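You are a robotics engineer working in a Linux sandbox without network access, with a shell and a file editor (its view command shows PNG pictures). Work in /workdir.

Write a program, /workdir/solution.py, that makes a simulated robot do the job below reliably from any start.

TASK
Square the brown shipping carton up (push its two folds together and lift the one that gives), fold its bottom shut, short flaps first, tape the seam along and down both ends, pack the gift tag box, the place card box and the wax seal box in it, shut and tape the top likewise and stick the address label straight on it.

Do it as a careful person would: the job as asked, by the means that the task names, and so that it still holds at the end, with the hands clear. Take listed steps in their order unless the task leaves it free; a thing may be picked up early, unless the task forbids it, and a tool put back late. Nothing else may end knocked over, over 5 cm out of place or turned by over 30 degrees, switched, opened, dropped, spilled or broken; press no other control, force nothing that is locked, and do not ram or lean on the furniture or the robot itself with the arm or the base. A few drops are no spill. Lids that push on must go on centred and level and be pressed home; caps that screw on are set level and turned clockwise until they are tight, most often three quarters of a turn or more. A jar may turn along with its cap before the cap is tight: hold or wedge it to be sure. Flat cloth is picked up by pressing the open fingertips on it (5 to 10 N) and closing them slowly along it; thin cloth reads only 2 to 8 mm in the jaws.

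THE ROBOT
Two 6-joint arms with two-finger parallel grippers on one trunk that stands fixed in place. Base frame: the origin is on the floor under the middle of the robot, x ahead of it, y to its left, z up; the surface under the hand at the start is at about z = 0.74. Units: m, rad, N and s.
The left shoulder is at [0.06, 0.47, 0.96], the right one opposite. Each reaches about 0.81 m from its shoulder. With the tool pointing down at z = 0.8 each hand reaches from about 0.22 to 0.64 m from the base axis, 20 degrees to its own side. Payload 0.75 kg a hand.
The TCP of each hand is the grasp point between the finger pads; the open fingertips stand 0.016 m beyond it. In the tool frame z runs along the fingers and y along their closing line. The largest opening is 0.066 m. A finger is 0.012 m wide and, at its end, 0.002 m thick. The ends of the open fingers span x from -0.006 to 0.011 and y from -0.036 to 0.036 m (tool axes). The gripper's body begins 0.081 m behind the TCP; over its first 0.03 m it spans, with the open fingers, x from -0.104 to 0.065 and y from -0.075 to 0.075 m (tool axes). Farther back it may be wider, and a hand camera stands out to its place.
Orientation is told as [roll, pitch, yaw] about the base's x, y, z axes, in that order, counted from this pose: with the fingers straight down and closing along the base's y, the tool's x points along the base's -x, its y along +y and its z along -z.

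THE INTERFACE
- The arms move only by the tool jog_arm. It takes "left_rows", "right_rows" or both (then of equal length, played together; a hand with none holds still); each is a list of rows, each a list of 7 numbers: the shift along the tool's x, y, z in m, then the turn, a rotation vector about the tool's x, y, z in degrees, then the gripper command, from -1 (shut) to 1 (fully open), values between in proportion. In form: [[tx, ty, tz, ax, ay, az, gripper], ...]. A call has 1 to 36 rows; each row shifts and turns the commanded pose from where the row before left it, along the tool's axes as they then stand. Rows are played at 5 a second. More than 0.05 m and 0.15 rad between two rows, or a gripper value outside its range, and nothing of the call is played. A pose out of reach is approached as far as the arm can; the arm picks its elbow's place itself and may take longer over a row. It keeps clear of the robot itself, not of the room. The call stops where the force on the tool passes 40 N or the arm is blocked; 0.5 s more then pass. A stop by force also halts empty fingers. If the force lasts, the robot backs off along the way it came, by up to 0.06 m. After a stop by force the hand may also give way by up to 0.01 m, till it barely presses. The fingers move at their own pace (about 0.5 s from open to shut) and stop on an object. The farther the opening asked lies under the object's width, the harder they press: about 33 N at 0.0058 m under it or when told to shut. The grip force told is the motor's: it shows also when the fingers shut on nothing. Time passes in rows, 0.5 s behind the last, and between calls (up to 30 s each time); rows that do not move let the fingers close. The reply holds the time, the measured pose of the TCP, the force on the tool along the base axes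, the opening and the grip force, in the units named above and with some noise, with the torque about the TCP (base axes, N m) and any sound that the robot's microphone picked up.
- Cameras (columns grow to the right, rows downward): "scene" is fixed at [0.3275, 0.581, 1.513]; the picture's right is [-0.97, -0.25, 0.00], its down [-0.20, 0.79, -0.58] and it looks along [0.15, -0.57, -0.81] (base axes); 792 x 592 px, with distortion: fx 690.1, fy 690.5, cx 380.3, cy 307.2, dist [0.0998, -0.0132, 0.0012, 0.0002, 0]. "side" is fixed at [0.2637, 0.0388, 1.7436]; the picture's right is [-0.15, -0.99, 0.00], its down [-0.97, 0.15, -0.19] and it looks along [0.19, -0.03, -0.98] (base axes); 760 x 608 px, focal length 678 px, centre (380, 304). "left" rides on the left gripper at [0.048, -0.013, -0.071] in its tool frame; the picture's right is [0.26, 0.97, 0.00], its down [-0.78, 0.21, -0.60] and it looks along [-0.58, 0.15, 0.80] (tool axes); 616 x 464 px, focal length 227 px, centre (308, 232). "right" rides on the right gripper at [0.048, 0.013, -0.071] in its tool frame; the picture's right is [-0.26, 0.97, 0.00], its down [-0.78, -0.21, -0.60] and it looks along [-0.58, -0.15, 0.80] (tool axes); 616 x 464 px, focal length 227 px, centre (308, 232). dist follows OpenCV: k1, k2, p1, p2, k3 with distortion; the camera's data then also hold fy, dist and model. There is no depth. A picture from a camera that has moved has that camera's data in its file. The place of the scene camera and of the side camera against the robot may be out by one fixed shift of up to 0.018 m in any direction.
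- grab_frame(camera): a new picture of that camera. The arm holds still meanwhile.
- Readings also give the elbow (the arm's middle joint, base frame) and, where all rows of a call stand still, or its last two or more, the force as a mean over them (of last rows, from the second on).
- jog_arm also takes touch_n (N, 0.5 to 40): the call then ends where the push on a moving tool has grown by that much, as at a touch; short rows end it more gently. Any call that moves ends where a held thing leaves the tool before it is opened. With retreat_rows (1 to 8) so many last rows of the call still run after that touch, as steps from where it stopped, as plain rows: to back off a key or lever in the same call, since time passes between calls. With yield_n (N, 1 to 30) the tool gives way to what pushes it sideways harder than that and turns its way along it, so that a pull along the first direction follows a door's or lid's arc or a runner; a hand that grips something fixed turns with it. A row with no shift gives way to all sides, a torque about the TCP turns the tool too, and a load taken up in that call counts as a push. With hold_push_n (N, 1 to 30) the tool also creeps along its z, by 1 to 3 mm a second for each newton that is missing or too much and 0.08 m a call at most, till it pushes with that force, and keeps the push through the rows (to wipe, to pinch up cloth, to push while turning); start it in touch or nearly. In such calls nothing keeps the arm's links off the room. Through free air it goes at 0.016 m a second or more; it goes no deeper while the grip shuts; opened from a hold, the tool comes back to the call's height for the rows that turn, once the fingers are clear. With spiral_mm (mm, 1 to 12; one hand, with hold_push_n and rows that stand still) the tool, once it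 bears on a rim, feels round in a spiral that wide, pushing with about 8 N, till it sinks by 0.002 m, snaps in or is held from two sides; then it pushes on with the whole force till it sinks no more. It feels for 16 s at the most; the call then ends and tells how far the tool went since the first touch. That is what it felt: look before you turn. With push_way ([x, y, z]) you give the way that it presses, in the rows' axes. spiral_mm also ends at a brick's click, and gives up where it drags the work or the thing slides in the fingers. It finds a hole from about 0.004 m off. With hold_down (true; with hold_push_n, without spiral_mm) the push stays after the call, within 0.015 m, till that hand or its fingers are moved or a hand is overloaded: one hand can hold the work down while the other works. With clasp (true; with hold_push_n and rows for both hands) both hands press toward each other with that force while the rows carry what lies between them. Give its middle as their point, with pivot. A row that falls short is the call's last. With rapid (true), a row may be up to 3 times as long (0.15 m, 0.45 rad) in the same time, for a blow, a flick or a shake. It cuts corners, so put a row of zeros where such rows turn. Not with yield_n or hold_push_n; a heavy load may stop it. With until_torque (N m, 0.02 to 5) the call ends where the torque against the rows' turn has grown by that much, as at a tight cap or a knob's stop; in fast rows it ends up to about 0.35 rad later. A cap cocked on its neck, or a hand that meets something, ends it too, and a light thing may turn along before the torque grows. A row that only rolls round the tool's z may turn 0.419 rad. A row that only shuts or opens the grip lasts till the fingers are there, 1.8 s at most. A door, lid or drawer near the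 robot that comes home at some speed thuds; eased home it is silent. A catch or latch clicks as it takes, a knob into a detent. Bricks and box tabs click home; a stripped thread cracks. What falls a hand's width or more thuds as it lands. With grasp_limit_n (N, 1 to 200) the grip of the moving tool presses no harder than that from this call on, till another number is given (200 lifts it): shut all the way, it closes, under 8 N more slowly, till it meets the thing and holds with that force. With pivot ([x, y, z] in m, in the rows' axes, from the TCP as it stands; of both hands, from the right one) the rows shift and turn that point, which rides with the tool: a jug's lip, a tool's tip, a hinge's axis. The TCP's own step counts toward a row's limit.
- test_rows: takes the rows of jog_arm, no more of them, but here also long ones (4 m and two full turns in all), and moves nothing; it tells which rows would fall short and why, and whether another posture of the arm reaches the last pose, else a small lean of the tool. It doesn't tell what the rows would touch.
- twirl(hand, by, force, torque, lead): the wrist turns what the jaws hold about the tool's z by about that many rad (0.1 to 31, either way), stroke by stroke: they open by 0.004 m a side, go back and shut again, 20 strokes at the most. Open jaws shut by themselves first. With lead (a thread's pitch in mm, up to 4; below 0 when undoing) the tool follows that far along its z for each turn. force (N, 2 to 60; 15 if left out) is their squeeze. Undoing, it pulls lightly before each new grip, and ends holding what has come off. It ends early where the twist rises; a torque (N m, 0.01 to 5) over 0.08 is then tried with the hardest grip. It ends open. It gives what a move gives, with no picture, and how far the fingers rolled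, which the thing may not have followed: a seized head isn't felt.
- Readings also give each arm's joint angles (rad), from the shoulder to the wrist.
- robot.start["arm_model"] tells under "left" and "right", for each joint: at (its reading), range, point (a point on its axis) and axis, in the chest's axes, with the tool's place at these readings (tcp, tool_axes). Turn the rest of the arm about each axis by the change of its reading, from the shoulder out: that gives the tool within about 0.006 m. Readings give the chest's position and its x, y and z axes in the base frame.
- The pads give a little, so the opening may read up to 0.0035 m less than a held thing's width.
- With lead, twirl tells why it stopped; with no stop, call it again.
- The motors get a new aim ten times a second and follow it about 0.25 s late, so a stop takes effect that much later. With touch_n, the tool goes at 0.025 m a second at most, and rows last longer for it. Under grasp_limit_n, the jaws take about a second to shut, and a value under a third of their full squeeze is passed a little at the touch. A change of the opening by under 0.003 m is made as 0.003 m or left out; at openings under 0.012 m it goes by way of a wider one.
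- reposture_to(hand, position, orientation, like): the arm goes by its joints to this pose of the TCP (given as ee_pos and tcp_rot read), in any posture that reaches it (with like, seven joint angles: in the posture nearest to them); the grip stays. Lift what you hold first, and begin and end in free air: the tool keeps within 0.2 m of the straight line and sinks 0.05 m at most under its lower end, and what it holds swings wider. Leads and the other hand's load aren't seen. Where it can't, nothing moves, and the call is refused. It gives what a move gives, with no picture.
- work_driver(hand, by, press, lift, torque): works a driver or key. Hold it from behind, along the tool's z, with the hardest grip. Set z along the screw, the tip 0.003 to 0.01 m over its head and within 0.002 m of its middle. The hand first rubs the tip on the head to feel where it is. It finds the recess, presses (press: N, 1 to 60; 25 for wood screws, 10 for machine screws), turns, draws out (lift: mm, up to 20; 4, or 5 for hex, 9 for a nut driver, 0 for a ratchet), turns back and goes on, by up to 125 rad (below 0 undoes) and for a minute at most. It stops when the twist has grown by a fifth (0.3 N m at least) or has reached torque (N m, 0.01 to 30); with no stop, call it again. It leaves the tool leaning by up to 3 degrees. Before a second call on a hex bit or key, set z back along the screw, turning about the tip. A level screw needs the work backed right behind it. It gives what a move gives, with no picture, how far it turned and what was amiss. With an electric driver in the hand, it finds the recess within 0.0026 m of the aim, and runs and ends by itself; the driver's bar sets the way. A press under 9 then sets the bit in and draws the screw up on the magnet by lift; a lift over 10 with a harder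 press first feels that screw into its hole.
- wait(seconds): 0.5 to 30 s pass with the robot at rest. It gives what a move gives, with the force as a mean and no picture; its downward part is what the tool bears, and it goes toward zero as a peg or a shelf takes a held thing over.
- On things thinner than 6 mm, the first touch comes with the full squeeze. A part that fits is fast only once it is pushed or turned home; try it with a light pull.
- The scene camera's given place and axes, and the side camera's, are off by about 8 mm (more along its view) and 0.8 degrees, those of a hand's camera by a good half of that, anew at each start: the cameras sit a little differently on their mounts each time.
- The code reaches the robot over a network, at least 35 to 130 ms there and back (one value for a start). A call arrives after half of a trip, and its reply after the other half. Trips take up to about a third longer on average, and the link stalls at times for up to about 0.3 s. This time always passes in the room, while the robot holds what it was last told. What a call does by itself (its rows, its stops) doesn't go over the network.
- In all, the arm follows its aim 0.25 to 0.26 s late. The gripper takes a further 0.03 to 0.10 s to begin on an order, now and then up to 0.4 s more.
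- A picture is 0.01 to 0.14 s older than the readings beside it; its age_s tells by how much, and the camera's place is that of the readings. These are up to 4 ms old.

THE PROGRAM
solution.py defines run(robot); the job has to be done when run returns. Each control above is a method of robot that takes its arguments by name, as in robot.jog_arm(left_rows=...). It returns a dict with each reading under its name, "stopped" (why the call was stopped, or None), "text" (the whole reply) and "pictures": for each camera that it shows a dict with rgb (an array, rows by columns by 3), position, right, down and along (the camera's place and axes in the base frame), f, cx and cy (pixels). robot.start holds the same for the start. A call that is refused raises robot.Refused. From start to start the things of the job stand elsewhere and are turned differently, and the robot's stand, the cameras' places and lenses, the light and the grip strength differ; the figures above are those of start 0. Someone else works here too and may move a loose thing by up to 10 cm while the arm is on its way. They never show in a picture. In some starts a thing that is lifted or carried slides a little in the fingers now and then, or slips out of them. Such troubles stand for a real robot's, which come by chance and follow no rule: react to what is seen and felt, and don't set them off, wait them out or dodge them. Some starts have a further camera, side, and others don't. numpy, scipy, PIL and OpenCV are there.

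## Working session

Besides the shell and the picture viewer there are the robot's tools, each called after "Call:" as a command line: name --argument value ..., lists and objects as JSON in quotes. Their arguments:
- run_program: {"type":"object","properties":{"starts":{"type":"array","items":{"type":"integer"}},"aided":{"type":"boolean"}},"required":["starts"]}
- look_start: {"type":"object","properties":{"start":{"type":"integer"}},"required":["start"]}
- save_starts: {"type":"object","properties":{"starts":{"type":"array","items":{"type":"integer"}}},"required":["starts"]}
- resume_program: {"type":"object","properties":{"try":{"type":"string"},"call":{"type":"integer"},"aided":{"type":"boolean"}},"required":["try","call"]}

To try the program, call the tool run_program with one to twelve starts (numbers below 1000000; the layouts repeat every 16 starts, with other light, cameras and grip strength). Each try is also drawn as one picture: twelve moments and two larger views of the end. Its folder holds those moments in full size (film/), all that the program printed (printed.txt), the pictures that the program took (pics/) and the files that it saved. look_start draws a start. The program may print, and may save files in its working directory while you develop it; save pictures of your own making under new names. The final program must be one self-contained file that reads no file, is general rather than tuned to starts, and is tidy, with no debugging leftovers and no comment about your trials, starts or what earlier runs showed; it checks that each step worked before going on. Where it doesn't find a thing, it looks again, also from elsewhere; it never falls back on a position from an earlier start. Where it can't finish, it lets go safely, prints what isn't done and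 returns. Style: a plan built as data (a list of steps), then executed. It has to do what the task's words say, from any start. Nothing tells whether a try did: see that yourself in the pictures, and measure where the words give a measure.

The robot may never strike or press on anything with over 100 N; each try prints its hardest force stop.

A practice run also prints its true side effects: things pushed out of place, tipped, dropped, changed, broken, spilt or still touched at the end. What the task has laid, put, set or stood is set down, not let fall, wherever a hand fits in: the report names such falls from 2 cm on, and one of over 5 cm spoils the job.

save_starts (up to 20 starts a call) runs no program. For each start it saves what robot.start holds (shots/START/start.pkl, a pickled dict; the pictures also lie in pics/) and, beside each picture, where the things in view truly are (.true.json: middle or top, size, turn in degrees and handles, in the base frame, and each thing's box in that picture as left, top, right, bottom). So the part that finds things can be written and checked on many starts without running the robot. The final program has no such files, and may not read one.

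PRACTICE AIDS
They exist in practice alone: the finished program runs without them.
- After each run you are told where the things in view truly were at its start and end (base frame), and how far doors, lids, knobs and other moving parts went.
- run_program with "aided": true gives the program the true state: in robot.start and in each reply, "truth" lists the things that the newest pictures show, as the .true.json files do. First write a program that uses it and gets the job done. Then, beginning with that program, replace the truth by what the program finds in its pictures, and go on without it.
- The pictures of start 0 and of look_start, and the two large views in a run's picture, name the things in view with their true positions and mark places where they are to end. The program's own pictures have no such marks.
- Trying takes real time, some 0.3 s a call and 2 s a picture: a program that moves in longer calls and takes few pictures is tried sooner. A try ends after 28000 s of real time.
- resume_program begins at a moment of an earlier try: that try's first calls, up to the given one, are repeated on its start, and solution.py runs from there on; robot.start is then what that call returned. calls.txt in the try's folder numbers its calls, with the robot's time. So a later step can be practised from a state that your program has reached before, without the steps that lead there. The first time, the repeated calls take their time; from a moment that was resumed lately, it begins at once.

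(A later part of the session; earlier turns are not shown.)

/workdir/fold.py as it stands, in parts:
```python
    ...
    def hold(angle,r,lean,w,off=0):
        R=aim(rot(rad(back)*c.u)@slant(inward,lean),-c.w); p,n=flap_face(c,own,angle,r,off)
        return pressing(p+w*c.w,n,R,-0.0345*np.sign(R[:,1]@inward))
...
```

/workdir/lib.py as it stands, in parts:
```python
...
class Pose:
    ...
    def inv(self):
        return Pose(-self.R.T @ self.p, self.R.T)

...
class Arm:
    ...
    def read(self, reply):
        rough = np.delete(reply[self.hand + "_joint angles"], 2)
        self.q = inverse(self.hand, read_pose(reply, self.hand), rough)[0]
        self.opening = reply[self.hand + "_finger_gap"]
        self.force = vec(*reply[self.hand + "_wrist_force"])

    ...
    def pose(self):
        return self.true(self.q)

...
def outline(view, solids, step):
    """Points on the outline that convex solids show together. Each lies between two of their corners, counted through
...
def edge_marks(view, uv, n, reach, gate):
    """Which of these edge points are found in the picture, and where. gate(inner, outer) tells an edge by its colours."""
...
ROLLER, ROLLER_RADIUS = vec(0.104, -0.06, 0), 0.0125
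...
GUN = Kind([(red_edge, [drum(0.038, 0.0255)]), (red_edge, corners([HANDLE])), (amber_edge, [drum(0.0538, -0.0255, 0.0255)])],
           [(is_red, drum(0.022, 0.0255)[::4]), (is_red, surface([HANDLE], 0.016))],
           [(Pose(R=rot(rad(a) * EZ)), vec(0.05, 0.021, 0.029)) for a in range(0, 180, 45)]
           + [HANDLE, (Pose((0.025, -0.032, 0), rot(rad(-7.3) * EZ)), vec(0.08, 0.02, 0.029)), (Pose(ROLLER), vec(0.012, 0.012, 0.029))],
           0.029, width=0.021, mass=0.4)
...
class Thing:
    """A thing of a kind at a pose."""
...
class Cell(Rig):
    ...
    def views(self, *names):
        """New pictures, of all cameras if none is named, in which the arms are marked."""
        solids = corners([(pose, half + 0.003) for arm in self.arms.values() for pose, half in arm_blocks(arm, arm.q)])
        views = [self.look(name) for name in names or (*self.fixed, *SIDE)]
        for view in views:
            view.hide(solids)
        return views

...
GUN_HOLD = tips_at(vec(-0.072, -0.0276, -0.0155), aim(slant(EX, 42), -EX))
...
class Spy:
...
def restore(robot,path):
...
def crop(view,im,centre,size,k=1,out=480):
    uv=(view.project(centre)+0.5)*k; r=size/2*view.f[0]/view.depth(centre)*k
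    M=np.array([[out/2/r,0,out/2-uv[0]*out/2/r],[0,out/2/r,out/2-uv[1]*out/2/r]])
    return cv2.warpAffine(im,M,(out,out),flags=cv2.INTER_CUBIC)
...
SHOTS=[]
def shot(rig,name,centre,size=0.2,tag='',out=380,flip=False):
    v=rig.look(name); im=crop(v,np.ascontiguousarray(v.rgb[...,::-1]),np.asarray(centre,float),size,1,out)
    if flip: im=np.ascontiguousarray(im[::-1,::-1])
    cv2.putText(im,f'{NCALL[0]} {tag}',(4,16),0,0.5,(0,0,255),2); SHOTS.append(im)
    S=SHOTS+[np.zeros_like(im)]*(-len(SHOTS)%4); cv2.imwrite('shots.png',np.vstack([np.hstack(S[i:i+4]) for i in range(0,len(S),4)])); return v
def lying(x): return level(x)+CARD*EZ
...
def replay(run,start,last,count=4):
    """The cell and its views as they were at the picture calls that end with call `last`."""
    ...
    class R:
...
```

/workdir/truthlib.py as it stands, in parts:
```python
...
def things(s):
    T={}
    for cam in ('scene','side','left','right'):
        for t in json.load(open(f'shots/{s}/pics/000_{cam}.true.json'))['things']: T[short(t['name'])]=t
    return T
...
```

Call:
run_program --starts '[33,52,38,40,44,46,47,41]' --aided true

```text
start 33: the program ran to its end; ended at 423 s after 270 calls; force stops 0; side effects: none; picture: runs/082_start33/film.png
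truly, at the start (base frame, m): gift tag box middle [0.638, -0.346, 0.764], turned 154.0 degrees; brown shipping carton inside top [0.504, 0.2, 0.818], turned -104.0 degrees; place card box middle [0.513, -0.273, 0.763], turned 154.0 degrees; wax seal box middle [0.61, -0.237, 0.766], turned 154.0 degrees; address label middle [0.449, 0.466, 0.815], turned -76.0 degrees; brown shipping carton left bottom flap middle [0.472, 0.239, 0.748], turned to 0.0 degrees (shut 90.0, open 0.0); brown shipping carton front bottom flap middle [0.461, 0.21, 0.742], turned to 0.0 degrees (shut 90.0, open 0.0); brown shipping carton back bottom flap middle [0.425, 0.065, 0.751], turned to 0.0 degrees (shut 90.0, open 0.0); brown shipping carton left wall middle [0.55, 0.219, 0.748], turned to 2.0 degrees (shut 90.0, open 0.0); brown shipping carton right bottom flap middle [0.421, 0.035, 0.744], turned to -0.0 degrees (shut 90.0, open 0.0); brown shipping carton back wall middle [0.506, 0.044, 0.751], turned to 178.0 degrees (shut 90.0, open 0.0); label feeder middle [0.492, 0.478, 0.777], turned -76.0 degrees; brown shipping carton right wall middle [0.499, 0.015, 0.744], turned to 2.0 degrees (shut 90.0, open 0.0); brown shipping carton left top flap middle [0.627, 0.2, 0.748], turned to 0.0 degrees (shut 90.0, open 0.0); brown shipping carton front top flap middle [0.624, 0.17, 0.742], turned to 0.0 degrees (shut 90.0, open 0.0); brown shipping carton back top flap middle [0.588, 0.024, 0.751], turned to 0.0 degrees (shut 90.0, open 0.0)
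truly, at the end (base frame, m): brown shipping carton middle [0.398, 0.039, 0.861], turned -72.0 degrees; gift tag box middle [0.638, -0.346, 0.764], turned 154.0 degrees; brown shipping carton inside top [0.471, 0.062, 0.901], turned -72.0 degrees; place card box middle [0.513, -0.273, 0.763], turned 154.0 degrees; wax seal box middle [0.61, -0.237, 0.766], turned 154.0 degrees; address label middle [0.449, 0.466, 0.815], turned -76.0 degrees; label feeder middle [0.492, 0.478, 0.777], turned -76.0 degrees; brown shipping carton left wall middle [0.438, 0.164, 0.861], turned to 89.9 degrees (shut 90.0, open 0.0); brown shipping carton left bottom flap middle [0.45, 0.128, 0.903], turned to 89.9 degrees (shut 90.0, open 0.0); red tape gun middle [0.682, 0.478, 0.769], turned -97.0 degrees; brown shipping carton left top flap middle [0.438, 0.164, 0.782], turned to 0.0 degrees (shut 90.0, open 0.0); brown shipping carton back bottom flap middle [0.508, 0.074, 0.907], turned to 90.1 degrees (shut 90.0, open 0.0); brown shipping carton front bottom flap middle [0.434, 0.05, 0.907], turned to 90.2 degrees (shut 90.0, open 0.0); brown shipping carton back wall middle [0.544, 0.086, 0.861], turned to 90.1 degrees (shut 90.0, open 0.0)
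truly, parts that move: brown shipping carton left bottom flap turns from 90 (shut) to 0 (open) degrees: 0 at the start, 0 to 100.9 on the way, 89.9 at the end; brown shipping carton front bottom flap turns from 90 (shut) to 0 (open) degrees: 0 at the start, -0.3 to 90.3 on the way, 90.2 at the end; brown shipping carton back bottom flap turns from 90 (shut) to 0 (open) degrees: 0 at the start, -2.4 to 90.1 on the way, 90.1 at the end; brown shipping carton left wall turns from 90 (shut) to 0 (open) degrees: 2 at the start, 2 to 135 on the way, 89.9 at the end; brown shipping carton right bottom flap turns from 90 (shut) to 0 (open) degrees: -0 at the start, -0.1 to 99.3 on the way, 89.9 at the end; brown shipping carton back wall turns from 90 (shut) to 0 (open) degrees: 178 at the start, 45 to 178 on the way, 90.1 at the end; brown shipping carton right wall turns from 90 (shut) to 0 (open) degrees: 2 at the start, 2 to 135 on the way, 89.9 at the end; brown shipping carton left top flap turns from 90 (shut) to 0 (open) degrees: 0 at the start, 0 to 0 on the way, 0 at the end

start 52: the program ran to its end; ended at 795 s after 551 calls; force stops 0; side effects: none; picture: runs/082_start52/film.png
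truly, at the start (base frame, m): brown shipping carton middle [0.412, 0.145, 0.742], turned -94.0 degrees; gift tag box middle [0.369, -0.226, 0.764], turned -39.0 degrees; brown shipping carton inside top [0.372, 0.148, 0.818], turned -94.0 degrees; place card box middle [0.475, -0.326, 0.763], turned -39.0 degrees; wax seal box middle [0.371, -0.338, 0.766], turned -39.0 degrees; address label middle [0.302, 0.427, 0.815], turned -94.0 degrees; brown shipping carton back bottom flap middle [0.318, 0.001, 0.751], turned to 0.0 degrees (shut 90.0, open 0.0); brown shipping carton back wall middle [0.402, -0.004, 0.751], turned to 178.0 degrees (shut 90.0, open 0.0); order board middle [0.408, -0.297, 0.744], turned -39.0 degrees; brown shipping carton back top flap middle [0.486, -0.01, 0.751], turned to 0.0 degrees (shut 90.0, open 0.0); brown shipping carton left bottom flap middle [0.334, 0.181, 0.748], turned to 0.0 degrees (shut 90.0, open 0.0); brown shipping carton front bottom flap middle [0.328, 0.151, 0.742], turned to 0.0 degrees (shut 90.0, open 0.0); brown shipping carton left wall middle [0.414, 0.175, 0.748], turned to 2.0 degrees (shut 90.0, open 0.0); brown shipping carton left top flap middle [0.494, 0.17, 0.748], turned to 0.0 degrees (shut 90.0, open 0.0); brown shipping carton front top flap middle [0.496, 0.14, 0.742], turned to 0.0 degrees (shut 90.0, open 0.0); label feeder middle [0.347, 0.424, 0.777], turned -94.0 degrees
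truly, at the end (base frame, m): brown shipping carton middle [0.492, 0.093, 0.787], turned -68.0 degrees; address label middle [0.302, 0.427, 0.815], turned -94.0 degrees; label feeder middle [0.347, 0.424, 0.777], turned -94.0 degrees; red tape gun middle [0.518, 0.444, 0.769], turned -90.0 degrees; brown shipping carton left wall middle [0.381, 0.164, 0.787], turned to 90.0 degrees (shut 90.0, open 0.0); brown shipping carton left top flap middle [0.395, 0.129, 0.829], turned to 89.9 degrees (shut 90.0, open 0.0); brown shipping carton back top flap middle [0.385, 0.051, 0.833], turned to 90.2 degrees (shut 90.0, open 0.0); brown shipping carton front top flap middle [0.457, 0.079, 0.833], turned to 89.9 degrees (shut 90.0, open 0.0); order board middle [0.408, -0.297, 0.744], turned -39.0 degrees; brown shipping carton back wall middle [0.349, 0.037, 0.787], turned to 90.0 degrees (shut 90.0, open 0.0)
truly, parts that move: brown shipping carton back bottom flap turns from 90 (shut) to 0 (open) degrees: 0 at the start, -6.2 to 90 on the way, 89.9 at the end; brown shipping carton back wall turns from 90 (shut) to 0 (open) degrees: 178 at the start, 45 to 178 on the way, 90 at the end; brown shipping carton back top flap turns from 90 (shut) to 0 (open) degrees: 0 at the start, -0.4 to 90.3 on the way, 90.2 at the end; brown shipping carton left bottom flap turns from 90 (shut) to 0 (open) degrees: 0 at the start, 0 to 101.3 on the way, 89.7 at the end; brown shipping carton front bottom flap turns from 90 (shut) to 0 (open) degrees: 0 at the start, -0.4 to 90.1 on the way, 89.9 at the end; brown shipping carton left wall turns from 90 (shut) to 0 (open) degrees: 2 at the start, 2 to 135 on the way, 90 at the end; brown shipping carton left top flap turns from 90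 (shut) to 0 (open) degrees: 0 at the start, 0 to 103.6 on the way, 89.9 at the end; brown shipping carton front top flap turns from 90 (shut) to 0 (open) degrees: 0 at the start, -2.3 to 89.9 on the way, 89.9 at the end

start 38: the program ran to its end; ended at 591 s after 382 calls; force stops 0; side effects: none; picture: runs/082_start38/film.png
truly, at the start (base frame, m): gift tag box middle [0.516, -0.454, 0.764], turned -141.0 degrees; brown shipping carton inside top [0.398, 0.014, 0.818], turned -95.0 degrees; place card box middle [0.397, -0.537, 0.763], turned -141.0 degrees; wax seal box middle [0.406, -0.433, 0.766], turned -141.0 degrees; address label middle [0.307, 0.278, 0.815], turned -118.0 degrees; brown shipping carton left bottom flap middle [0.36, 0.047, 0.748], turned to 0.0 degrees (shut 90.0, open 0.0); brown shipping carton front bottom flap middle [0.354, 0.017, 0.742], turned to 0.0 degrees (shut 90.0, open 0.0); brown shipping carton left wall middle [0.44, 0.04, 0.748], turned to 2.0 degrees (shut 90.0, open 0.0); label feeder middle [0.347, 0.257, 0.777], turned -118.0 degrees; brown shipping carton left top flap middle [0.52, 0.033, 0.748], turned to 0.0 degrees (shut 90.0, open 0.0); brown shipping carton back bottom flap middle [0.341, -0.132, 0.751], turned to 0.0 degrees (shut 90.0, open 0.0); brown shipping carton front top flap middle [0.521, 0.003, 0.742], turned to 0.0 degrees (shut 90.0, open 0.0); brown shipping carton back wall middle [0.425, -0.139, 0.751], turned to 178.0 degrees (shut 90.0, open 0.0); brown shipping carton right bottom flap middle [0.343, -0.162, 0.744], turned to -0.0 degrees (shut 90.0, open 0.0); brown shipping carton right wall middle [0.422, -0.169, 0.744], turned to 2.0 degrees (shut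 90.0, open 0.0); brown shipping carton right top flap middle [0.502, -0.176, 0.744], turned to -0.0 degrees (shut 90.0, open 0.0)
truly, at the end (base frame, m): brown shipping carton middle [0.301, 0.043, 0.861], turned -74.0 degrees; gift tag box middle [0.516, -0.454, 0.764], turned -141.0 degrees; brown shipping carton inside top [0.374, 0.064, 0.901], turned -74.0 degrees; place card box middle [0.397, -0.537, 0.763], turned -141.0 degrees; wax seal box middle [0.406, -0.433, 0.766], turned -141.0 degrees; address label middle [0.307, 0.278, 0.815], turned -118.0 degrees; brown shipping carton left bottom flap middle [0.356, 0.131, 0.903], turned to 89.8 degrees (shut 90.0, open 0.0); brown shipping carton left wall middle [0.345, 0.167, 0.861], turned to 90.0 degrees (shut 90.0, open 0.0); label feeder middle [0.347, 0.257, 0.777], turned -118.0 degrees; brown shipping carton front bottom flap middle [0.337, 0.054, 0.907], turned to 90.1 degrees (shut 90.0, open 0.0); brown shipping carton back bottom flap middle [0.412, 0.075, 0.907], turned to 90.1 degrees (shut 90.0, open 0.0); brown shipping carton left top flap middle [0.345, 0.167, 0.782], turned to 0.4 degrees (shut 90.0, open 0.0); brown shipping carton right bottom flap middle [0.393, -0.002, 0.903], turned to 89.8 degrees (shut 90.0, open 0.0); brown shipping carton right wall middle [0.404, -0.038, 0.861], turned to 90.0 degrees (shut 90.0, open 0.0); brown shipping carton back wall middle [0.448, 0.086, 0.861], turned to 90.0 degrees (shut 90.0, open 0.0); brown shipping carton right top flap middle [0.404, -0.038, 0.782], turned to 0.0 degrees (shut 90.0, open 0.0)
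truly, parts that move: brown shipping carton left bottom flap turns from 90 (shut) to 0 (open) degrees: 0 at the start, 0 to 100.6 on the way, 89.8 at the end; brown shipping carton front bottom flap turns from 90 (shut) to 0 (open) degrees: 0 at the start, 0 to 90.2 on the way, 90.1 at the end; brown shipping carton left wall turns from 90 (shut) to 0 (open) degrees: 2 at the start, 2 to 135 on the way, 90 at the end; brown shipping carton left top flap turns from 90 (shut) to 0 (open) degrees: 0 at the start, 0 to 0.4 on the way, 0.4 at the end; brown shipping carton back bottom flap turns from 90 (shut) to 0 (open) degrees: 0 at the start, -1.5 to 90.3 on the way, 90.1 at the end; brown shipping carton front top flap turns from 90 (shut) to 0 (open) degrees: 0 at the start, -0.2 to 2 on the way, 1.2 at the end; brown shipping carton back wall turns from 90 (shut) to 0 (open) degrees: 178 at the start, 45 to 178 on the way, 90 at the end; brown shipping carton right bottom flap turns from 90 (shut) to 0 (open) degrees: -0 at the start, -0 to 101.5 on the way, 89.8 at the end

start 40: the program ran to its end; ended at 921 s after 625 calls; force stops 1, the hardest at 41 N; side effects: order label feed is still touched; picture: runs/082_start40/film.png
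truly, at the start (base frame, m): gift tag box middle [0.448, -0.432, 0.764], turned -111.0 degrees; brown shipping carton inside top [0.383, -0.049, 0.818], turned -82.0 degrees; place card box middle [0.387, -0.563, 0.763], turned -111.0 degrees; wax seal box middle [0.343, -0.469, 0.766], turned -111.0 degrees; address label middle [0.301, 0.236, 0.815], turned -111.0 degrees; brown shipping carton left bottom flap middle [0.339, -0.024, 0.748], turned to 0.0 degrees (shut 90.0, open 0.0); brown shipping carton front bottom flap middle [0.339, -0.055, 0.742], turned to 0.0 degrees (shut 90.0, open 0.0); brown shipping carton left wall middle [0.418, -0.013, 0.748], turned to 2.0 degrees (shut 90.0, open 0.0); brown shipping carton back bottom flap middle [0.36, -0.203, 0.751], turned to 0.0 degrees (shut 90.0, open 0.0); brown shipping carton left top flap middle [0.497, -0.002, 0.748], turned to 0.0 degrees (shut 90.0, open 0.0); label feeder middle [0.343, 0.22, 0.777], turned -111.0 degrees; brown shipping carton front top flap middle [0.505, -0.032, 0.742], turned to 0.0 degrees (shut 90.0, open 0.0); brown shipping carton back wall middle [0.443, -0.192, 0.751], turned to 178.0 degrees (shut 90.0, open 0.0); brown shipping carton right bottom flap middle [0.368, -0.232, 0.744], turned to -0.0 degrees (shut 90.0, open 0.0); order board middle [0.393, -0.491, 0.744], turned -111.0 degrees; brown shipping carton right wall middle [0.447, -0.222, 0.744], turned to 2.0 degrees (shut 90.0, open 0.0)
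truly, at the end (base frame, m): brown shipping carton middle [0.509, 0.022, 0.787], turned -78.0 degrees; address label middle [0.301, 0.236, 0.815], turned -111.0 degrees; brown shipping carton right top flap middle [0.45, -0.059, 0.829], turned to 89.7 degrees (shut 90.0, open 0.0); brown shipping carton left top flap middle [0.417, 0.075, 0.829], turned to 89.7 degrees (shut 90.0, open 0.0); brown shipping carton right wall middle [0.456, -0.096, 0.787], turned to 92.4 degrees (shut 90.0, open 0.0); brown shipping carton left wall middle [0.41, 0.113, 0.787], turned to 92.4 degrees (shut 90.0, open 0.0); brown shipping carton back top flap middle [0.395, 0.003, 0.833], turned to 90.1 degrees (shut 90.0, open 0.0); brown shipping carton front top flap middle [0.472, 0.013, 0.833], turned to 90.0 degrees (shut 90.0, open 0.0); brown shipping carton back wall middle [0.358, -0.005, 0.787], turned to 87.6 degrees (shut 90.0, open 0.0); label feeder middle [0.343, 0.22, 0.777], turned -111.0 degrees; red tape gun middle [0.507, 0.285, 0.769], turned -82.0 degrees; carton leaflet middle [0.794, -0.085, 0.873], turned -95.0 degrees; order board middle [0.393, -0.491, 0.744], turned -111.0 degrees
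truly, parts that move: brown shipping carton left bottom flap turns from 90 (shut) to 0 (open) degrees: 0 at the start, 0 to 98.6 on the way, 89.7 at the end; brown shipping carton front bottom flap turns from 90 (shut) to 0 (open) degrees: 0 at the start, -0.8 to 90.3 on the way, 90 at the end; brown shipping carton left wall turns from 90 (shut) to 0 (open) degrees: 2 at the start, 2 to 135 on the way, 92.4 at the end; brown shipping carton back bottom flap turns from 90 (shut) to 0 (open) degrees: 0 at the start, -6.2 to 90.3 on the way, 90 at the end; brown shipping carton left top flap turns from 90 (shut) to 0 (open) degrees: 0 at the start, 0 to 95.5 on the way, 89.7 at the end; brown shipping carton front top flap turns from 90 (shut) to 0 (open) degrees: 0 at the start, -0.9 to 90.2 on the way, 90 at the end; brown shipping carton back wall turns from 90 (shut) to 0 (open) degrees: 178 at the start, 45 to 178 on the way, 87.6 at the end; brown shipping carton right bottom flap turns from 90 (shut) to 0 (open) degrees: -0 at the start, -0 to 100.9 on the way, 89.7 at the end

start 44: the program ran to its end; ended at 856 s after 602 calls; force stops 0; side effects: none; picture: runs/082_start44/film.png
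truly, at the start (base frame, m): brown shipping carton middle [0.423, 0.123, 0.742], turned -83.0 degrees; gift tag box middle [0.469, -0.354, 0.764], turned -155.0 degrees; brown shipping carton inside top [0.384, 0.118, 0.818], turned -83.0 degrees; place card box middle [0.333, -0.407, 0.763], turned -155.0 degrees; wax seal box middle [0.367, -0.308, 0.766], turned -155.0 degrees; address label middle [0.3, 0.39, 0.815], turned -108.0 degrees; brown shipping carton left wall middle [0.419, 0.153, 0.748], turned to 2.0 degrees (shut 90.0, open 0.0); brown shipping carton left bottom flap middle [0.34, 0.144, 0.748], turned to 0.0 degrees (shut 90.0, open 0.0); brown shipping carton front bottom flap middle [0.34, 0.113, 0.742], turned to 0.0 degrees (shut 90.0, open 0.0); brown shipping carton left top flap middle [0.499, 0.163, 0.748], turned to 0.0 degrees (shut 90.0, open 0.0); brown shipping carton back bottom flap middle [0.357, -0.036, 0.751], turned to 0.0 degrees (shut 90.0, open 0.0); brown shipping carton front top flap middle [0.506, 0.133, 0.742], turned to 0.0 degrees (shut 90.0, open 0.0); label feeder middle [0.343, 0.376, 0.777], turned -108.0 degrees; brown shipping carton back wall middle [0.441, -0.026, 0.751], turned to 178.0 degrees (shut 90.0, open 0.0); brown shipping carton back top flap middle [0.524, -0.016, 0.751], turned to 0.0 degrees (shut 90.0, open 0.0); red tape gun middle [0.519, 0.416, 0.769], turned -86.0 degrees
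truly, at the end (base frame, m): brown shipping carton middle [0.491, 0.123, 0.787], turned -67.0 degrees; address label middle [0.3, 0.39, 0.815], turned -108.0 degrees; label feeder middle [0.343, 0.376, 0.777], turned -108.0 degrees; brown shipping carton left wall middle [0.378, 0.191, 0.787], turned to 90.3 degrees (shut 90.0, open 0.0); brown shipping carton left top flap middle [0.393, 0.156, 0.829], turned to 90.0 degrees (shut 90.0, open 0.0); red tape gun middle [0.528, 0.415, 0.769], turned -72.0 degrees; brown shipping carton back top flap middle [0.385, 0.078, 0.833], turned to 90.3 degrees (shut 90.0, open 0.0); brown shipping carton front top flap middle [0.456, 0.108, 0.833], turned to 90.3 degrees (shut 90.0, open 0.0); brown shipping carton back wall middle [0.35, 0.063, 0.787], turned to 89.7 degrees (shut 90.0, open 0.0); order board middle [0.388, -0.359, 0.744], turned -155.0 degrees; card stand plinth middle [0.504, 0.53, 0.543], turned -90.0 degrees; brown shipping carton right top flap middle [0.448, 0.03, 0.829], turned to 90.0 degrees (shut 90.0, open 0.0)
truly, parts that move: brown shipping carton left wall turns from 90 (shut) to 0 (open) degrees: 2 at the start, 2 to 135 on the way, 90.3 at the end; brown shipping carton left bottom flap turns from 90 (shut) to 0 (open) degrees: 0 at the start, 0 to 101.7 on the way, 89.7 at the end; brown shipping carton front bottom flap turns from 90 (shut) to 0 (open) degrees: 0 at the start, -0.1 to 90.3 on the way, 90 at the end; brown shipping carton left top flap turns from 90 (shut) to 0 (open) degrees: 0 at the start, 0 to 100.3 on the way, 90 at the end; brown shipping carton back bottom flap turns from 90 (shut) to 0 (open) degrees: 0 at the start, -0.5 to 90.3 on the way, 90 at the end; brown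 shipping carton front top flap turns from 90 (shut) to 0 (open) degrees: 0 at the start, -0.2 to 90.3 on the way, 90.3 at the end; brown shipping carton back wall turns from 90 (shut) to 0 (open) degrees: 178 at the start, 45 to 178 on the way, 89.7 at the end; brown shipping carton back top flap turns from 90 (shut) to 0 (open) degrees: 0 at the start, 0 to 90.3 on the way, 90.3 at the end

start 46: the program ran to its end; ended at 1061 s after 682 calls; force stops 0; side effects: none; picture: runs/082_start46/film.png
truly, at the start (base frame, m): brown shipping carton middle [0.47, 0.046, 0.742], turned -95.0 degrees; gift tag box middle [0.42, -0.319, 0.764], turned -23.0 degrees; brown shipping carton inside top [0.431, 0.049, 0.818], turned -95.0 degrees; place card box middle [0.549, -0.385, 0.763], turned -23.0 degrees; wax seal box middle [0.453, -0.426, 0.766], turned -23.0 degrees; address label middle [0.362, 0.277, 0.815], turned -107.0 degrees; order board middle [0.477, -0.376, 0.744], turned -23.0 degrees; brown shipping carton right wall middle [0.455, -0.133, 0.744], turned to 2.0 degrees (shut 90.0, open 0.0); brown shipping carton right bottom flap middle [0.375, -0.126, 0.744], turned to -0.0 degrees (shut 90.0, open 0.0); brown shipping carton back wall middle [0.457, -0.103, 0.751], turned to 178.0 degrees (shut 90.0, open 0.0); brown shipping carton back bottom flap middle [0.374, -0.096, 0.751], turned to 0.0 degrees (shut 90.0, open 0.0); brown shipping carton back top flap middle [0.541, -0.11, 0.751], turned to 0.0 degrees (shut 90.0, open 0.0); brown shipping carton left bottom flap middle [0.393, 0.083, 0.748], turned to 0.0 degrees (shut 90.0, open 0.0); brown shipping carton front bottom flap middle [0.387, 0.053, 0.742],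 turned to 0.0 degrees (shut 90.0, open 0.0); label feeder middle [0.405, 0.264, 0.777], turned -107.0 degrees; brown shipping carton left wall middle [0.473, 0.076, 0.748], turned to 2.0 degrees (shut 90.0, open 0.0)
truly, at the end (base frame, m): brown shipping carton middle [0.507, 0.053, 0.787], turned -76.0 degrees; address label middle [0.395, 0.026, 0.835], turned -165.0 degrees; label feeder middle [0.405, 0.264, 0.777], turned -107.0 degrees; order board middle [0.477, -0.376, 0.744], turned -23.0 degrees
truly, parts that move: brown shipping carton right wall turns from 90 (shut) to 0 (open) degrees: 2 at the start, 2 to 135 on the way, 91.6 at the end; brown shipping carton right bottom flap turns from 90 (shut) to 0 (open) degrees: -0 at the start, -0 to 100.1 on the way, 89.7 at the end; brown shipping carton back wall turns from 90 (shut) to 0 (open) degrees: 178 at the start, 45 to 178 on the way, 88.4 at the end; brown shipping carton back bottom flap turns from 90 (shut) to 0 (open) degrees: 0 at the start, -3.8 to 90.3 on the way, 90 at the end; brown shipping carton back top flap turns from 90 (shut) to 0 (open) degrees: 0 at the start, 0 to 90.2 on the way, 90.1 at the end; brown shipping carton left bottom flap turns from 90 (shut) to 0 (open) degrees: 0 at the start, 0 to 102.5 on the way, 89.7 at the end; brown shipping carton front bottom flap turns from 90 (shut) to 0 (open) degrees: 0 at the start, -1.2 to 90.2 on the way, 90 at the end; brown shipping carton left wall turns from 90 (shut) to 0 (open) degrees: 2 at the start, 2 to 135 on the way, 91.6 at the end

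start 47: the program ran to its end; ended at 936 s after 633 calls; force stops 0; side effects: none; picture: runs/082_start47/film.png
truly, at the start (base frame, m): brown shipping carton middle [0.482, 0.034, 0.742], turned -87.0 degrees; gift tag box middle [0.605, -0.354, 0.764], turned -165.0 degrees; brown shipping carton inside top [0.443, 0.032, 0.818], turned -87.0 degrees; place card box middle [0.462, -0.381, 0.763], turned -165.0 degrees; wax seal box middle [0.513, -0.29, 0.766], turned -165.0 degrees; address label middle [0.383, 0.266, 0.815], turned -103.0 degrees; brown shipping carton back bottom flap middle [0.406, -0.12, 0.751], turned to 0.0 degrees (shut 90.0, open 0.0); brown shipping carton back wall middle [0.49, -0.116, 0.751], turned to 178.0 degrees (shut 90.0, open 0.0); brown shipping carton left bottom flap middle [0.401, 0.06, 0.748], turned to 0.0 degrees (shut 90.0, open 0.0); order board middle [0.525, -0.344, 0.744], turned -165.0 degrees; brown shipping carton front bottom flap middle [0.399, 0.029, 0.742], turned to 0.0 degrees (shut 90.0, open 0.0); label feeder middle [0.427, 0.256, 0.777], turned -103.0 degrees; brown shipping carton back top flap middle [0.574, -0.112, 0.751], turned to 0.0 degrees (shut 90.0, open 0.0); brown shipping carton left wall middle [0.481, 0.064, 0.748], turned to 2.0 degrees (shut 90.0, open 0.0); brown shipping carton left top flap middle [0.561, 0.068, 0.748], turned to 0.0 degrees (shut 90.0, open 0.0); brown shipping carton front top flap middle [0.566, 0.038, 0.742], turned to 0.0 degrees (shut 90.0, open 0.0)
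truly, at the end (base frame, m): brown shipping carton middle [0.495, 0.049, 0.787], turned -74.0 degrees; address label middle [0.382, 0.017, 0.835], turned -164.0 degrees; label feeder middle [0.427, 0.256, 0.777], turned -103.0 degrees
truly, parts that move: brown shipping carton back bottom flap turns from 90 (shut) to 0 (open) degrees: 0 at the start, -3.3 to 90.3 on the way, 90 at the end; brown shipping carton back wall turns from 90 (shut) to 0 (open) degrees: 178 at the start, 45 to 178 on the way, 89 at the end; brown shipping carton left bottom flap turns from 90 (shut) to 0 (open) degrees: 0 at the start, 0 to 100.8 on the way, 89.7 at the end; brown shipping carton front bottom flap turns from 90 (shut) to 0 (open) degrees: 0 at the start, -0.6 to 90.3 on the way, 90 at the end; brown shipping carton back top flap turns from 90 (shut) to 0 (open) degrees: 0 at the start, 0 to 90.3 on the way, 90.2 at the end; brown shipping carton left wall turns from 90 (shut) to 0 (open) degrees: 2 at the start, 2 to 135 on the way, 91 at the end; brown shipping carton left top flap turns from 90 (shut) to 0 (open) degrees: 0 at the start, 0 to 100.4 on the way, 89.9 at the end; brown shipping carton front top flap turns from 90 (shut) to 0 (open) degrees: 0 at the start, -1.5 to 90.2 on the way, 90.1 at the end

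start 41: the program ran to its end; ended at 910 s after 619 calls; force stops 0; side effects: none; picture: runs/082_start41/film.png
truly, at the start (base frame, m): brown shipping carton middle [0.39, 0.014, 0.742], turned -60.0 degrees; gift tag box middle [0.462, -0.337, 0.764], turned -104.0 degrees; brown shipping carton inside top [0.356, -0.006, 0.818], turned -60.0 degrees; place card box middle [0.417, -0.475, 0.763], turned -104.0 degrees; wax seal box middle [0.362, -0.386, 0.766], turned -104.0 degrees; address label middle [0.322, 0.249, 0.815], turned -100.0 degrees; order board middle [0.415, -0.402, 0.744], turned -104.0 degrees; brown shipping carton left wall middle [0.375, 0.04, 0.748], turned to 2.0 degrees (shut 90.0, open 0.0); brown shipping carton left bottom flap middle [0.306, -0.001, 0.748], turned to 0.0 degrees (shut 90.0, open 0.0); brown shipping carton left top flap middle [0.444, 0.08, 0.748], turned to 0.0 degrees (shut 90.0, open 0.0); brown shipping carton front bottom flap middle [0.318, -0.029, 0.742], turned to 0.0 degrees (shut 90.0, open 0.0); brown shipping carton front top flap middle [0.462, 0.056, 0.742], turned to 0.0 degrees (shut 90.0, open 0.0); brown shipping carton back bottom flap middle [0.394, -0.158, 0.751], turned to 0.0 degrees (shut 90.0, open 0.0); label feeder middle [0.366, 0.241, 0.777], turned -100.0 degrees; brown shipping carton back wall middle [0.466, -0.115, 0.751], turned to 178.0 degrees (shut 90.0, open 0.0); brown shipping carton back top flap middle [0.538, -0.073, 0.751], turned to 0.0 degrees (shut 90.0, open 0.0)
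truly, at the end (base frame, m): brown shipping carton middle [0.497, -0.006, 0.787], turned -86.0 degrees; address label middle [0.382, -0.02, 0.835], turned -174.0 degrees; label feeder middle [0.366, 0.241, 0.777], turned -100.0 degrees; order board middle [0.415, -0.402, 0.744], turned -104.0 degrees
truly, parts that move: brown shipping carton left wall turns from 90 (shut) to 0 (open) degrees: 2 at the start, 2 to 135 on the way, 89.8 at the end; brown shipping carton left bottom flap turns from 90 (shut) to 0 (open) degrees: 0 at the start, -0.7 to 101.3 on the way, 89.7 at the end; brown shipping carton left top flap turns from 90 (shut) to 0 (open) degrees: 0 at the start, 0 to 101.4 on the way, 89.9 at the end; brown shipping carton front bottom flap turns from 90 (shut) to 0 (open) degrees: 0 at the start, -0.2 to 90.3 on the way, 90 at the end; brown shipping carton front top flap turns from 90 (shut) to 0 (open) degrees: 0 at the start, -3.3 to 90.3 on the way, 90.2 at the end; brown shipping carton back bottom flap turns from 90 (shut) to 0 (open) degrees: 0 at the start, -6.7 to 90.3 on the way, 90 at the end; brown shipping carton back wall turns from 90 (shut) to 0 (open) degrees: 178 at the start, 45 to 178 on the way, 90.2 at the end; brown shipping carton back top flap turns from 90 (shut) to 0 (open) degrees: 0 at the start, 0 to 90.3 on the way, 90.2 at the end
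```

```bash
cd /workdir; for d in runs/082_start*; do echo "== $d"; grep -h "TROUBLE\|STOP\|tape_shares\|--- end\|Error\|check_hold .-0.0[678]\|  label" $d/out.txt | cut -c1-170; done
```

```text
== runs/082_start33
[197]   check_hold [-0.0841 -0.0271  0.0013] [0.1 1.5 0.6] gap 0.0217 s=0.45
[236]   check_hold [-0.0841 -0.0271  0.0013] [0.1 1.5 0.6] gap 0.0239 s=0.36
[250]   tape_shares [ 1.    1.   -0.29] tails [60, 20]
[250] TROUBLE the tape does not run along the seam and down both ends @tape_seam:2041
[260] TROUBLE the work is out of reach @begin:1143<approach:1151<take:1658<tape_seam:2033
[270] TROUBLE the work is out of reach @begin:1143<approach:1151<take:1658<tape_seam:2033
== runs/082_start38
[173]   check_hold [-0.0797 -0.0276 -0.0009] [0. 0. 0.] gap 0.0219 s=0.41
[212]   check_hold [-0.0845 -0.0288  0.0018] [-2.   3.5  7.3] gap 0.0238 s=0.48
[226]   tape_shares [0.57 1.   0.17] tails [60, 0]
[226] TROUBLE the tape does not run along the seam and down both ends @tape_seam:2041
[251]   check_hold [-0.0823 -0.0287  0.0019] [-0.6  2.5  1. ] gap 0.0219 s=0.47
[290]   check_hold [-0.0848 -0.0292  0.0022] [-2.2  5.4  7.1] gap 0.0235 s=0.43
[304]   tape_shares [0.59 1.   0.02] tails [60, 0]
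[304] TROUBLE the tape does not run along the seam and down both ends @tape_seam:2041
[329]   check_hold [-0.0839 -0.0277 -0.0004] [-0.8  4.   0.1] gap 0.0219 s=0.47
[368]   check_hold [-0.0865 -0.0285  0.0001] [-2.2  6.1  5.6] gap 0.0231 s=0.44
[382]   tape_shares [0.6  0.99 0.  ] tails [60, 0]
[382] TROUBLE the tape does not run along the seam and down both ends @tape_seam:2041
== runs/082_start40
[195]   check_hold [-0.0792 -0.0285 -0.0017] [ 0.3 -1.3  3.3] gap 0.0221 s=0.48
[234]   check_hold [-0.0785 -0.0293 -0.0017] [-0.4  1.1  6.2] gap 0.0227 s=0.48
[248]   tape_shares [1.   0.99 1.  ] tails [60, 40]
[351] TROUBLE the wax seal box is not where it was @approach:1158<take:1658<pack:1729
[466]   check_hold [-0.0795 -0.0293 -0.0019] [ 0.5 -0.5  2.2] gap 0.0221 s=0.48
[505]   check_hold [-0.0791 -0.0297 -0.0017] [-0.1  1.   4.8] gap 0.0222 s=0.47
[522]   tape_shares [1.   0.98 1.  ] tails [80, 80]
[522] TROUBLE the tape does not run along the seam and down both ends @tape_seam:2041
[547]   check_hold [-0.0792 -0.0288  0.0001] [ 0.5 -0.9  2.9] gap 0.0219 s=0.48
[584]   check_hold [-0.0788 -0.029  -0.0002] [0.3 0.3 4.6] gap 0.0222 s=0.47
[601]   tape_shares [1.   0.98 1.  ] tails [80, 50]
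[601] TROUBLE the tape does not run along the seam and down both ends @tape_seam:2041
[625] STOP stopped in row 6 (left hand): the force on the tool passed its limit at 41 N (the readings are from after the 
[625] TROUBLE a move was cut short: stopped in row 6 (left hand): the force on the tool passed its limit at 41 N (the readings are from after the stop); the commanded pos
== runs/082_start41
[188] TROUBLE the tape gun is not where it was @approach:1158<take:1658<tape_seam:2033
[213]   check_hold [-0.0792 -0.0279 -0.0005] [0.1 4.  1.6] gap 0.0217 s=0.43
[253]   check_hold [-0.0795 -0.0262 -0.0012] [-0.9  6.5  3.7] gap 0.0224 s=0.48
[267]   tape_shares [1.   0.99 0.9 ] tails [60, 60]
[522]   check_hold [-0.0797 -0.0276 -0.0009] [0. 0. 0.] gap 0.022 s=0.40
[561]   check_hold [-0.0787 -0.0263  0.0002] [0.5 2.4 3.1] gap 0.0224 s=0.50
[575]   tape_shares [1.   0.99 1.  ] tails [80, 80]
[618]   label [-2.  5.  1.] 1.5 0.93
--- end [call 618 t=906.4]
== runs/082_start44
[173]   check_hold [-0.0797 -0.0276 -0.0009] [0. 0. 0.] gap 0.022 s=0.39
[212]   check_hold [-0.0819 -0.0274 -0.0007] [-1.   2.   8.3] gap 0.0231 s=0.46
[226]   tape_shares [1.   0.94 0.38] tails [60, 10]
[226] TROUBLE the tape does not run along the seam and down both ends @tape_seam:2041
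[251]   check_hold [-0.0833 -0.0263  0.0082] [-0.5 -2.4  1.8] gap 0.0217 s=0.44
[293]   check_hold [-0.087  -0.0265  0.008 ] [-0.1 -1.7  2.7] gap 0.022 s=0.43
[307]   tape_shares [1.   0.94 0.79] tails [60, 30]
[517]   check_hold [-0.0797 -0.0276 -0.0009] [0. 0. 0.] gap 0.0217 s=0.36
[555]   check_hold [-0.0809 -0.0277  0.0055] [-0.8  2.2  9.8] gap 0.0234 s=0.46
[569]   tape_shares [1.   0.92 1.  ] tails [80, 80]
[576] TROUBLE a move was cut short: out of reach @play:534<glide:546<move:560<begin:1145
[589] TROUBLE a move was cut short: out of reach @play:534<glide:546<move:560<begin:1145
[602] TROUBLE a move was cut short: out of reach @play:534<glide:546<move:560<begin:1145
== runs/082_start46
[180]   check_hold [-0.0817 -0.0262  0.0021] [0.9 0.8 1.4] gap 0.0218 s=0.49
[219]   check_hold [-0.0828 -0.0272  0.0019] [0.9 1.5 7.6] gap 0.0234 s=0.45
[233]   tape_shares [1.   0.98 0.99] tails [60, 40]
[428]   check_hold [-0.0827 -0.0263 -0.0001] [1.  1.9 1.4] gap 0.0218 s=0.54
[469]   check_hold [-0.0788 -0.0264  0.0009] [ 0.9 12.9  0.5] gap 0.0218 s=0.49
[483]   tape_shares [ 1.    0.97 -0.3 ] tails [80, 20]
[483] TROUBLE the tape does not run along the seam and down both ends @tape_seam:2041
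[508]   check_hold [-0.0812 -0.0263  0.0021] [1.  1.  1.3] gap 0.0218 s=0.54
[546]   check_hold [-0.0819 -0.0273  0.0027] [1.5 1.2 7.4] gap 0.0234 s=0.53
[560]   tape_shares [1.   0.97 0.99] tails [80, 60]
[560] TROUBLE the tape does not run along the seam and down both ends @tape_seam:2041
[585]   check_hold [-0.0829 -0.026   0.0031] [0.8 1.  1.3] gap 0.0218 s=0.53
[624]   check_hold [-0.0829 -0.0266  0.0033] [0.  3.9 4.9] gap 0.0226 s=0.50
[638]   tape_shares [1.   0.98 0.99] tails [80, 60]
[681]   label [-2.  2.  0.] 1.3 0.85
--- end [call 681 t=1057.2]
== runs/082_start47
[195]   check_hold [-0.0851 -0.0287  0.0011] [0.1 1.2 2.2] gap 0.0216 s=0.45
[237]   check_hold [-0.0856 -0.0301  0.0013] [0.2 1.3 3.3] gap 0.0219 s=0.52
[251]   tape_shares [ 1.    0.95 -0.29] tails [40, 0]
[251] TROUBLE the tape does not run along the seam and down both ends @tape_seam:2041
[276]   check_hold [-0.0805 -0.0287  0.0026] [0.2 0.5 1.6] gap 0.0216 s=0.52
[315]   check_hold [-0.0822 -0.0295  0.0029] [ 0.3 -0.3  3.9] gap 0.0221 s=0.50
[329]   tape_shares [1.   0.99 0.99] tails [60, 60]
[535]   check_hold [-0.0792 -0.0288  0.0052] [ 0.  -1.   1.1] gap 0.0216 s=0.49
[575]   check_hold [-0.0866 -0.0298  0.0052] [ 0.3 -0.6  4.2] gap 0.0221 s=0.51
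[589]   tape_shares [1.   0.97 1.  ] tails [80, 80]
[632]   label [0. 2. 0.] 0.1 0.89
--- end [call 632 t=930.1]
== runs/082_start52
[195]   check_hold [-0.0797 -0.0276 -0.0009] [0. 0. 0.] gap 0.0218 s=0.41
[234]   check_hold [-0.0797 -0.0276 -0.0009] [0. 0. 0.] gap 0.0222 s=0.36
[248]   tape_shares [1.   0.97 0.87] tails [60, 40]
[351] TROUBLE the wax seal box is not where it was @approach:1158<take:1658<pack:1729
[466]   check_hold [-0.0797 -0.0276 -0.0009] [0. 0. 0.] gap 0.0217 s=0.38
[503]   check_hold [-0.0797 -0.0276 -0.0009] [0. 0. 0.] gap 0.0223 s=0.37
[517]   tape_shares [1.   0.96 1.  ] tails [80, 80]
[524] TROUBLE a move was cut short: out of reach @play:534<glide:546<move:560<begin:1145
[537] TROUBLE a move was cut short: out of reach @play:534<glide:546<move:560<begin:1145
[550] TROUBLE a move was cut short: out of reach @play:534<glide:546<move:560<begin:1145
```

```bash
cd /workdir && cat > gh.py <<'E'
# gh.py run : at each gun check, believed vs true place of gun centre and handle, in the nominal gun frame of the hand (mm)
import sys,glob,re; from lib import *
def cases(r):
  for d in sorted(glob.glob(f'runs/{r:03d}_start*')):
    L={e['n']:e for e in pickle.load(open(d+'/log.pkl','rb'))}; txt=open(d+'/out.txt').read(); s=int(d.split('start')[1])
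    for m in re.finditer(r'\[(\d+)\]   check_hold \[-0.0[678]',txt):
        n=int(m.group(1)); c=restore(None,(r,n+1,s))
        g=[t for k in range(n-2,n+1) for t in L[k]['rep'].get('truth',[]) if t['name']=='red tape gun']
        # offset of the world frame from the truth: by the feeder
        f=[t for e in L.values() for t in e['rep'].get('truth',[]) if t['name']=='label feeder'][0]
        off=np.r_[c.things['label feeder'].x[:2]+c.things['label feeder'].pose.R[:2,1]*0.0045-f['centre'][:2],0]
        a=restore(None,(r,n,s)).left
        yield s,n,c,a,(np.array([g[-1]['centre'],g[-1]['handles'][0]])+off if g else None)
if __name__=='__main__':
  for s,n,c,a,T in cases(int(sys.argv[1])):
    G=a.pose@GUN_HOLD.inv(); B=GUN_HOLD@c.left.hold.inv()
    print(s,n,'believed roller',np.round((B(ROLLER)-ROLLER)*1e3).astype(int),'roll',np.round(B.p*1e3).astype(int),'true',None if T is None else np.round(G.inv()(T).ravel()*1e3).astype(int),a.opening)
E
python3 gh.py 82; cat > /tmp/a.py <<'E'
import sys; sys.path.insert(0,'/workdir')
from lib import *
for s,n in ((47,195),(38,173),(44,212)):
    c=replay(82,s,n); a=c.left; a.held=[]; V=c.views(*c.fixed,'right'); g=Thing('tape gun',a.pose@GUN_HOLD.inv())
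    for v in V:
        im=cv2.resize(v.rgb[...,::-1],None,fx=3,fy=3,interpolation=cv2.INTER_CUBIC)
        for gate,solids in GUN.parts:
            e,p,uv,nn=outline(v,[g.pose(x) for x in solids],0.005)
            if len(e):
                ok,u2=edge_marks(v,uv,nn,6,gate)
                for u,o in zip(uv,ok): cv2.circle(im,tuple(np.int32((u+.5)*3)),2,(0,255,0) if o else (255,0,0),-1)
        SHOTS.append(crop(v,im,g.pose((-0.02,-0.02,0)),0.34,3,440))
cv2.imwrite('shots.png',np.vstack([np.hstack(SHOTS[i:i+3]) for i in range(0,9,3)]))
E
python3 /tmp/a.py
```

```text
33 197 believed roller [ 4 -3  3] roll [ 5 -1  0] true [ -30  -10   -4 -124  -27   -6] 0.0217
33 236 believed roller [ 4 -3  3] roll [ 5 -1  0] true [ -18  -17   -3 -113  -21   -5] 0.0239
38 173 believed roller [0 0 0] roll [0 0 0] true [ -35  -10   -2 -128  -28   -5] 0.0219
38 212 believed roller [ -1 -23   7] roll [  8 -10   3] true [ -30  -15    1 -125  -20   -4] 0.0238
38 251 believed roller [ 2 -2  5] roll [3 0 1] true [ -33  -11   -2 -127  -28   -4] 0.0219
38 290 believed roller [ -1 -22  13] roll [ 8 -9  6] true [ -29  -15    1 -124  -21   -6] 0.0235
38 329 believed roller [ 4  0 12] roll [4 0 6] true [ -32  -10    2 -127  -28   -3] 0.0219
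38 368 believed roller [  2 -18  17] roll [ 9 -8  9] true [ -29  -15    4 -123  -23   -5] 0.0231
40 195 believed roller [ -3 -10  -3] roll [ 1 -4 -1] true [ -32  -10   -2 -126  -23    0] 0.0221
40 234 believed roller [ -6 -18   4] roll [ 1 -7  3] true [ -33  -12    0 -127  -21   -2] 0.0227
40 466 believed roller [-2 -5  0] roll [ 1 -1  0] true [ -32  -10   -2 -127  -23    0] 0.0221
40 505 believed roller [ -4 -13   4] roll [ 1 -5  2] true [ -32  -11   -1 -127  -23   -3] 0.0222
40 547 believed roller [-2 -8 -4] roll [ 1 -3 -2] true [ -32  -10   -4 -126  -24   -2] 0.0219
40 584 believed roller [ -4 -13   0] roll [ 1 -5  0] true [ -33  -12   -3 -127  -22   -3] 0.0222
41 213 believed roller [-2 -5 13] roll [ 0 -2  5] true [ -34  -10    2 -127  -26   -4] 0.0217
41 253 believed roller [ -4 -13  20] roll [ 1 -7 10] true [ -33  -13    5 -127  -22   -5] 0.0224
41 522 believed roller [0 0 0] roll [0 0 0] true [ -33  -11   -2 -127  -25   -1] 0.022
41 561 believed roller [ -3 -11   7] roll [ 0 -6  2] true [ -33  -12    0 -128  -23   -3] 0.0224
44 173 believed roller [0 0 0] roll [0 0 0] true [ -30  -11   -1 -124  -26   -5] 0.022
44 212 believed roller [ -5 -27   5] roll [  5 -12   3] true [ -25  -15   -2 -120  -21   -4] 0.0231
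44 251 believed roller [  2  -7 -17] roll [  4  -4 -12] true [ -25  -10  -14 -119  -26   -9] 0.0217
44 293 believed roller [  5 -10 -15] roll [  8  -5 -12] true [ -24  -11  -13 -118  -25   -9] 0.022
44 517 believed roller [0 0 0] roll [0 0 0] true [ -29  -10  -10 -122  -26   -7] 0.0217
44 555 believed roller [ -7 -31   0] roll [  5 -14  -3] true [ -26  -16   -8 -121  -19  -11] 0.0234
46 180 believed roller [ 1 -6  0] roll [ 3 -3 -2] true [ -31  -10   -5 -124  -27   -5] 0.0218
46 219 believed roller [ -3 -25   2] roll [  6 -12  -1] true [ -26  -15   -4 -121  -21   -5] 0.0234
46 428 believed roller [ 2 -6  6] roll [ 4 -3  2] true [ -29  -10   -2 -123  -27   -4] 0.0218
46 469 believed roller [-6 -2 39] roll [-2 -2 15] true [ -33   -9    5 -124  -27  -14] 0.0218
46 508 believed roller [ 1 -5  1] roll [ 2 -3 -2] true [ -31  -10   -5 -125  -26   -6] 0.0218
46 546 believed roller [ -4 -24   1] roll [  5 -11  -2] true [ -27  -14   -5 -122  -21   -6] 0.0234
46 585 believed roller [ 2 -6  0] roll [ 4 -3 -3] true [ -29  -10   -6 -122  -27   -6] 0.0218
46 624 believed roller [  0 -17   8] roll [ 5 -8  1] true [ -27  -13   -3 -122  -23   -8] 0.0226
47 195 believed roller [ 4 -6  2] roll [ 6 -2  0] true [ -28  -10   -2 -122  -26   -3] 0.0216
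47 237 believed roller [ 4 -8  2] roll [ 7 -3  0] true [ -27  -10   -2 -121  -25   -4] 0.0219
47 276 believed roller [ 0 -4 -2] roll [ 2 -1 -3] true [ -33  -10   -4 -127  -26   -4] 0.0216
47 315 believed roller [  0 -11  -5] roll [ 4 -4 -5] true [ -31  -11   -5 -125  -23   -4] 0.0221
47 535 believed roller [-1 -2 -9] roll [ 0  0 -8] true [ -34   -9   -8 -128  -26   -5] 0.0216
47 575 believed roller [  4 -12  -8] roll [ 9 -4 -7] true [ -26  -11   -8 -120  -24   -6] 0.0221
52 195 believed roller [0 0 0] roll [0 0 0] true [ -35  -10   -2 -129  -27   -2] 0.0218
52 234 believed roller [0 0 0] roll [0 0 0] true [ -32  -12   -2 -127  -23   -3] 0.0222
52 466 believed roller [0 0 0] roll [0 0 0] true [ -37   -9   -8 -130  -27   -5] 0.0217
52 503 believed roller [0 0 0] roll [0 0 0] true [ -32  -11   -6 -126  -23   -6] 0.0223
```

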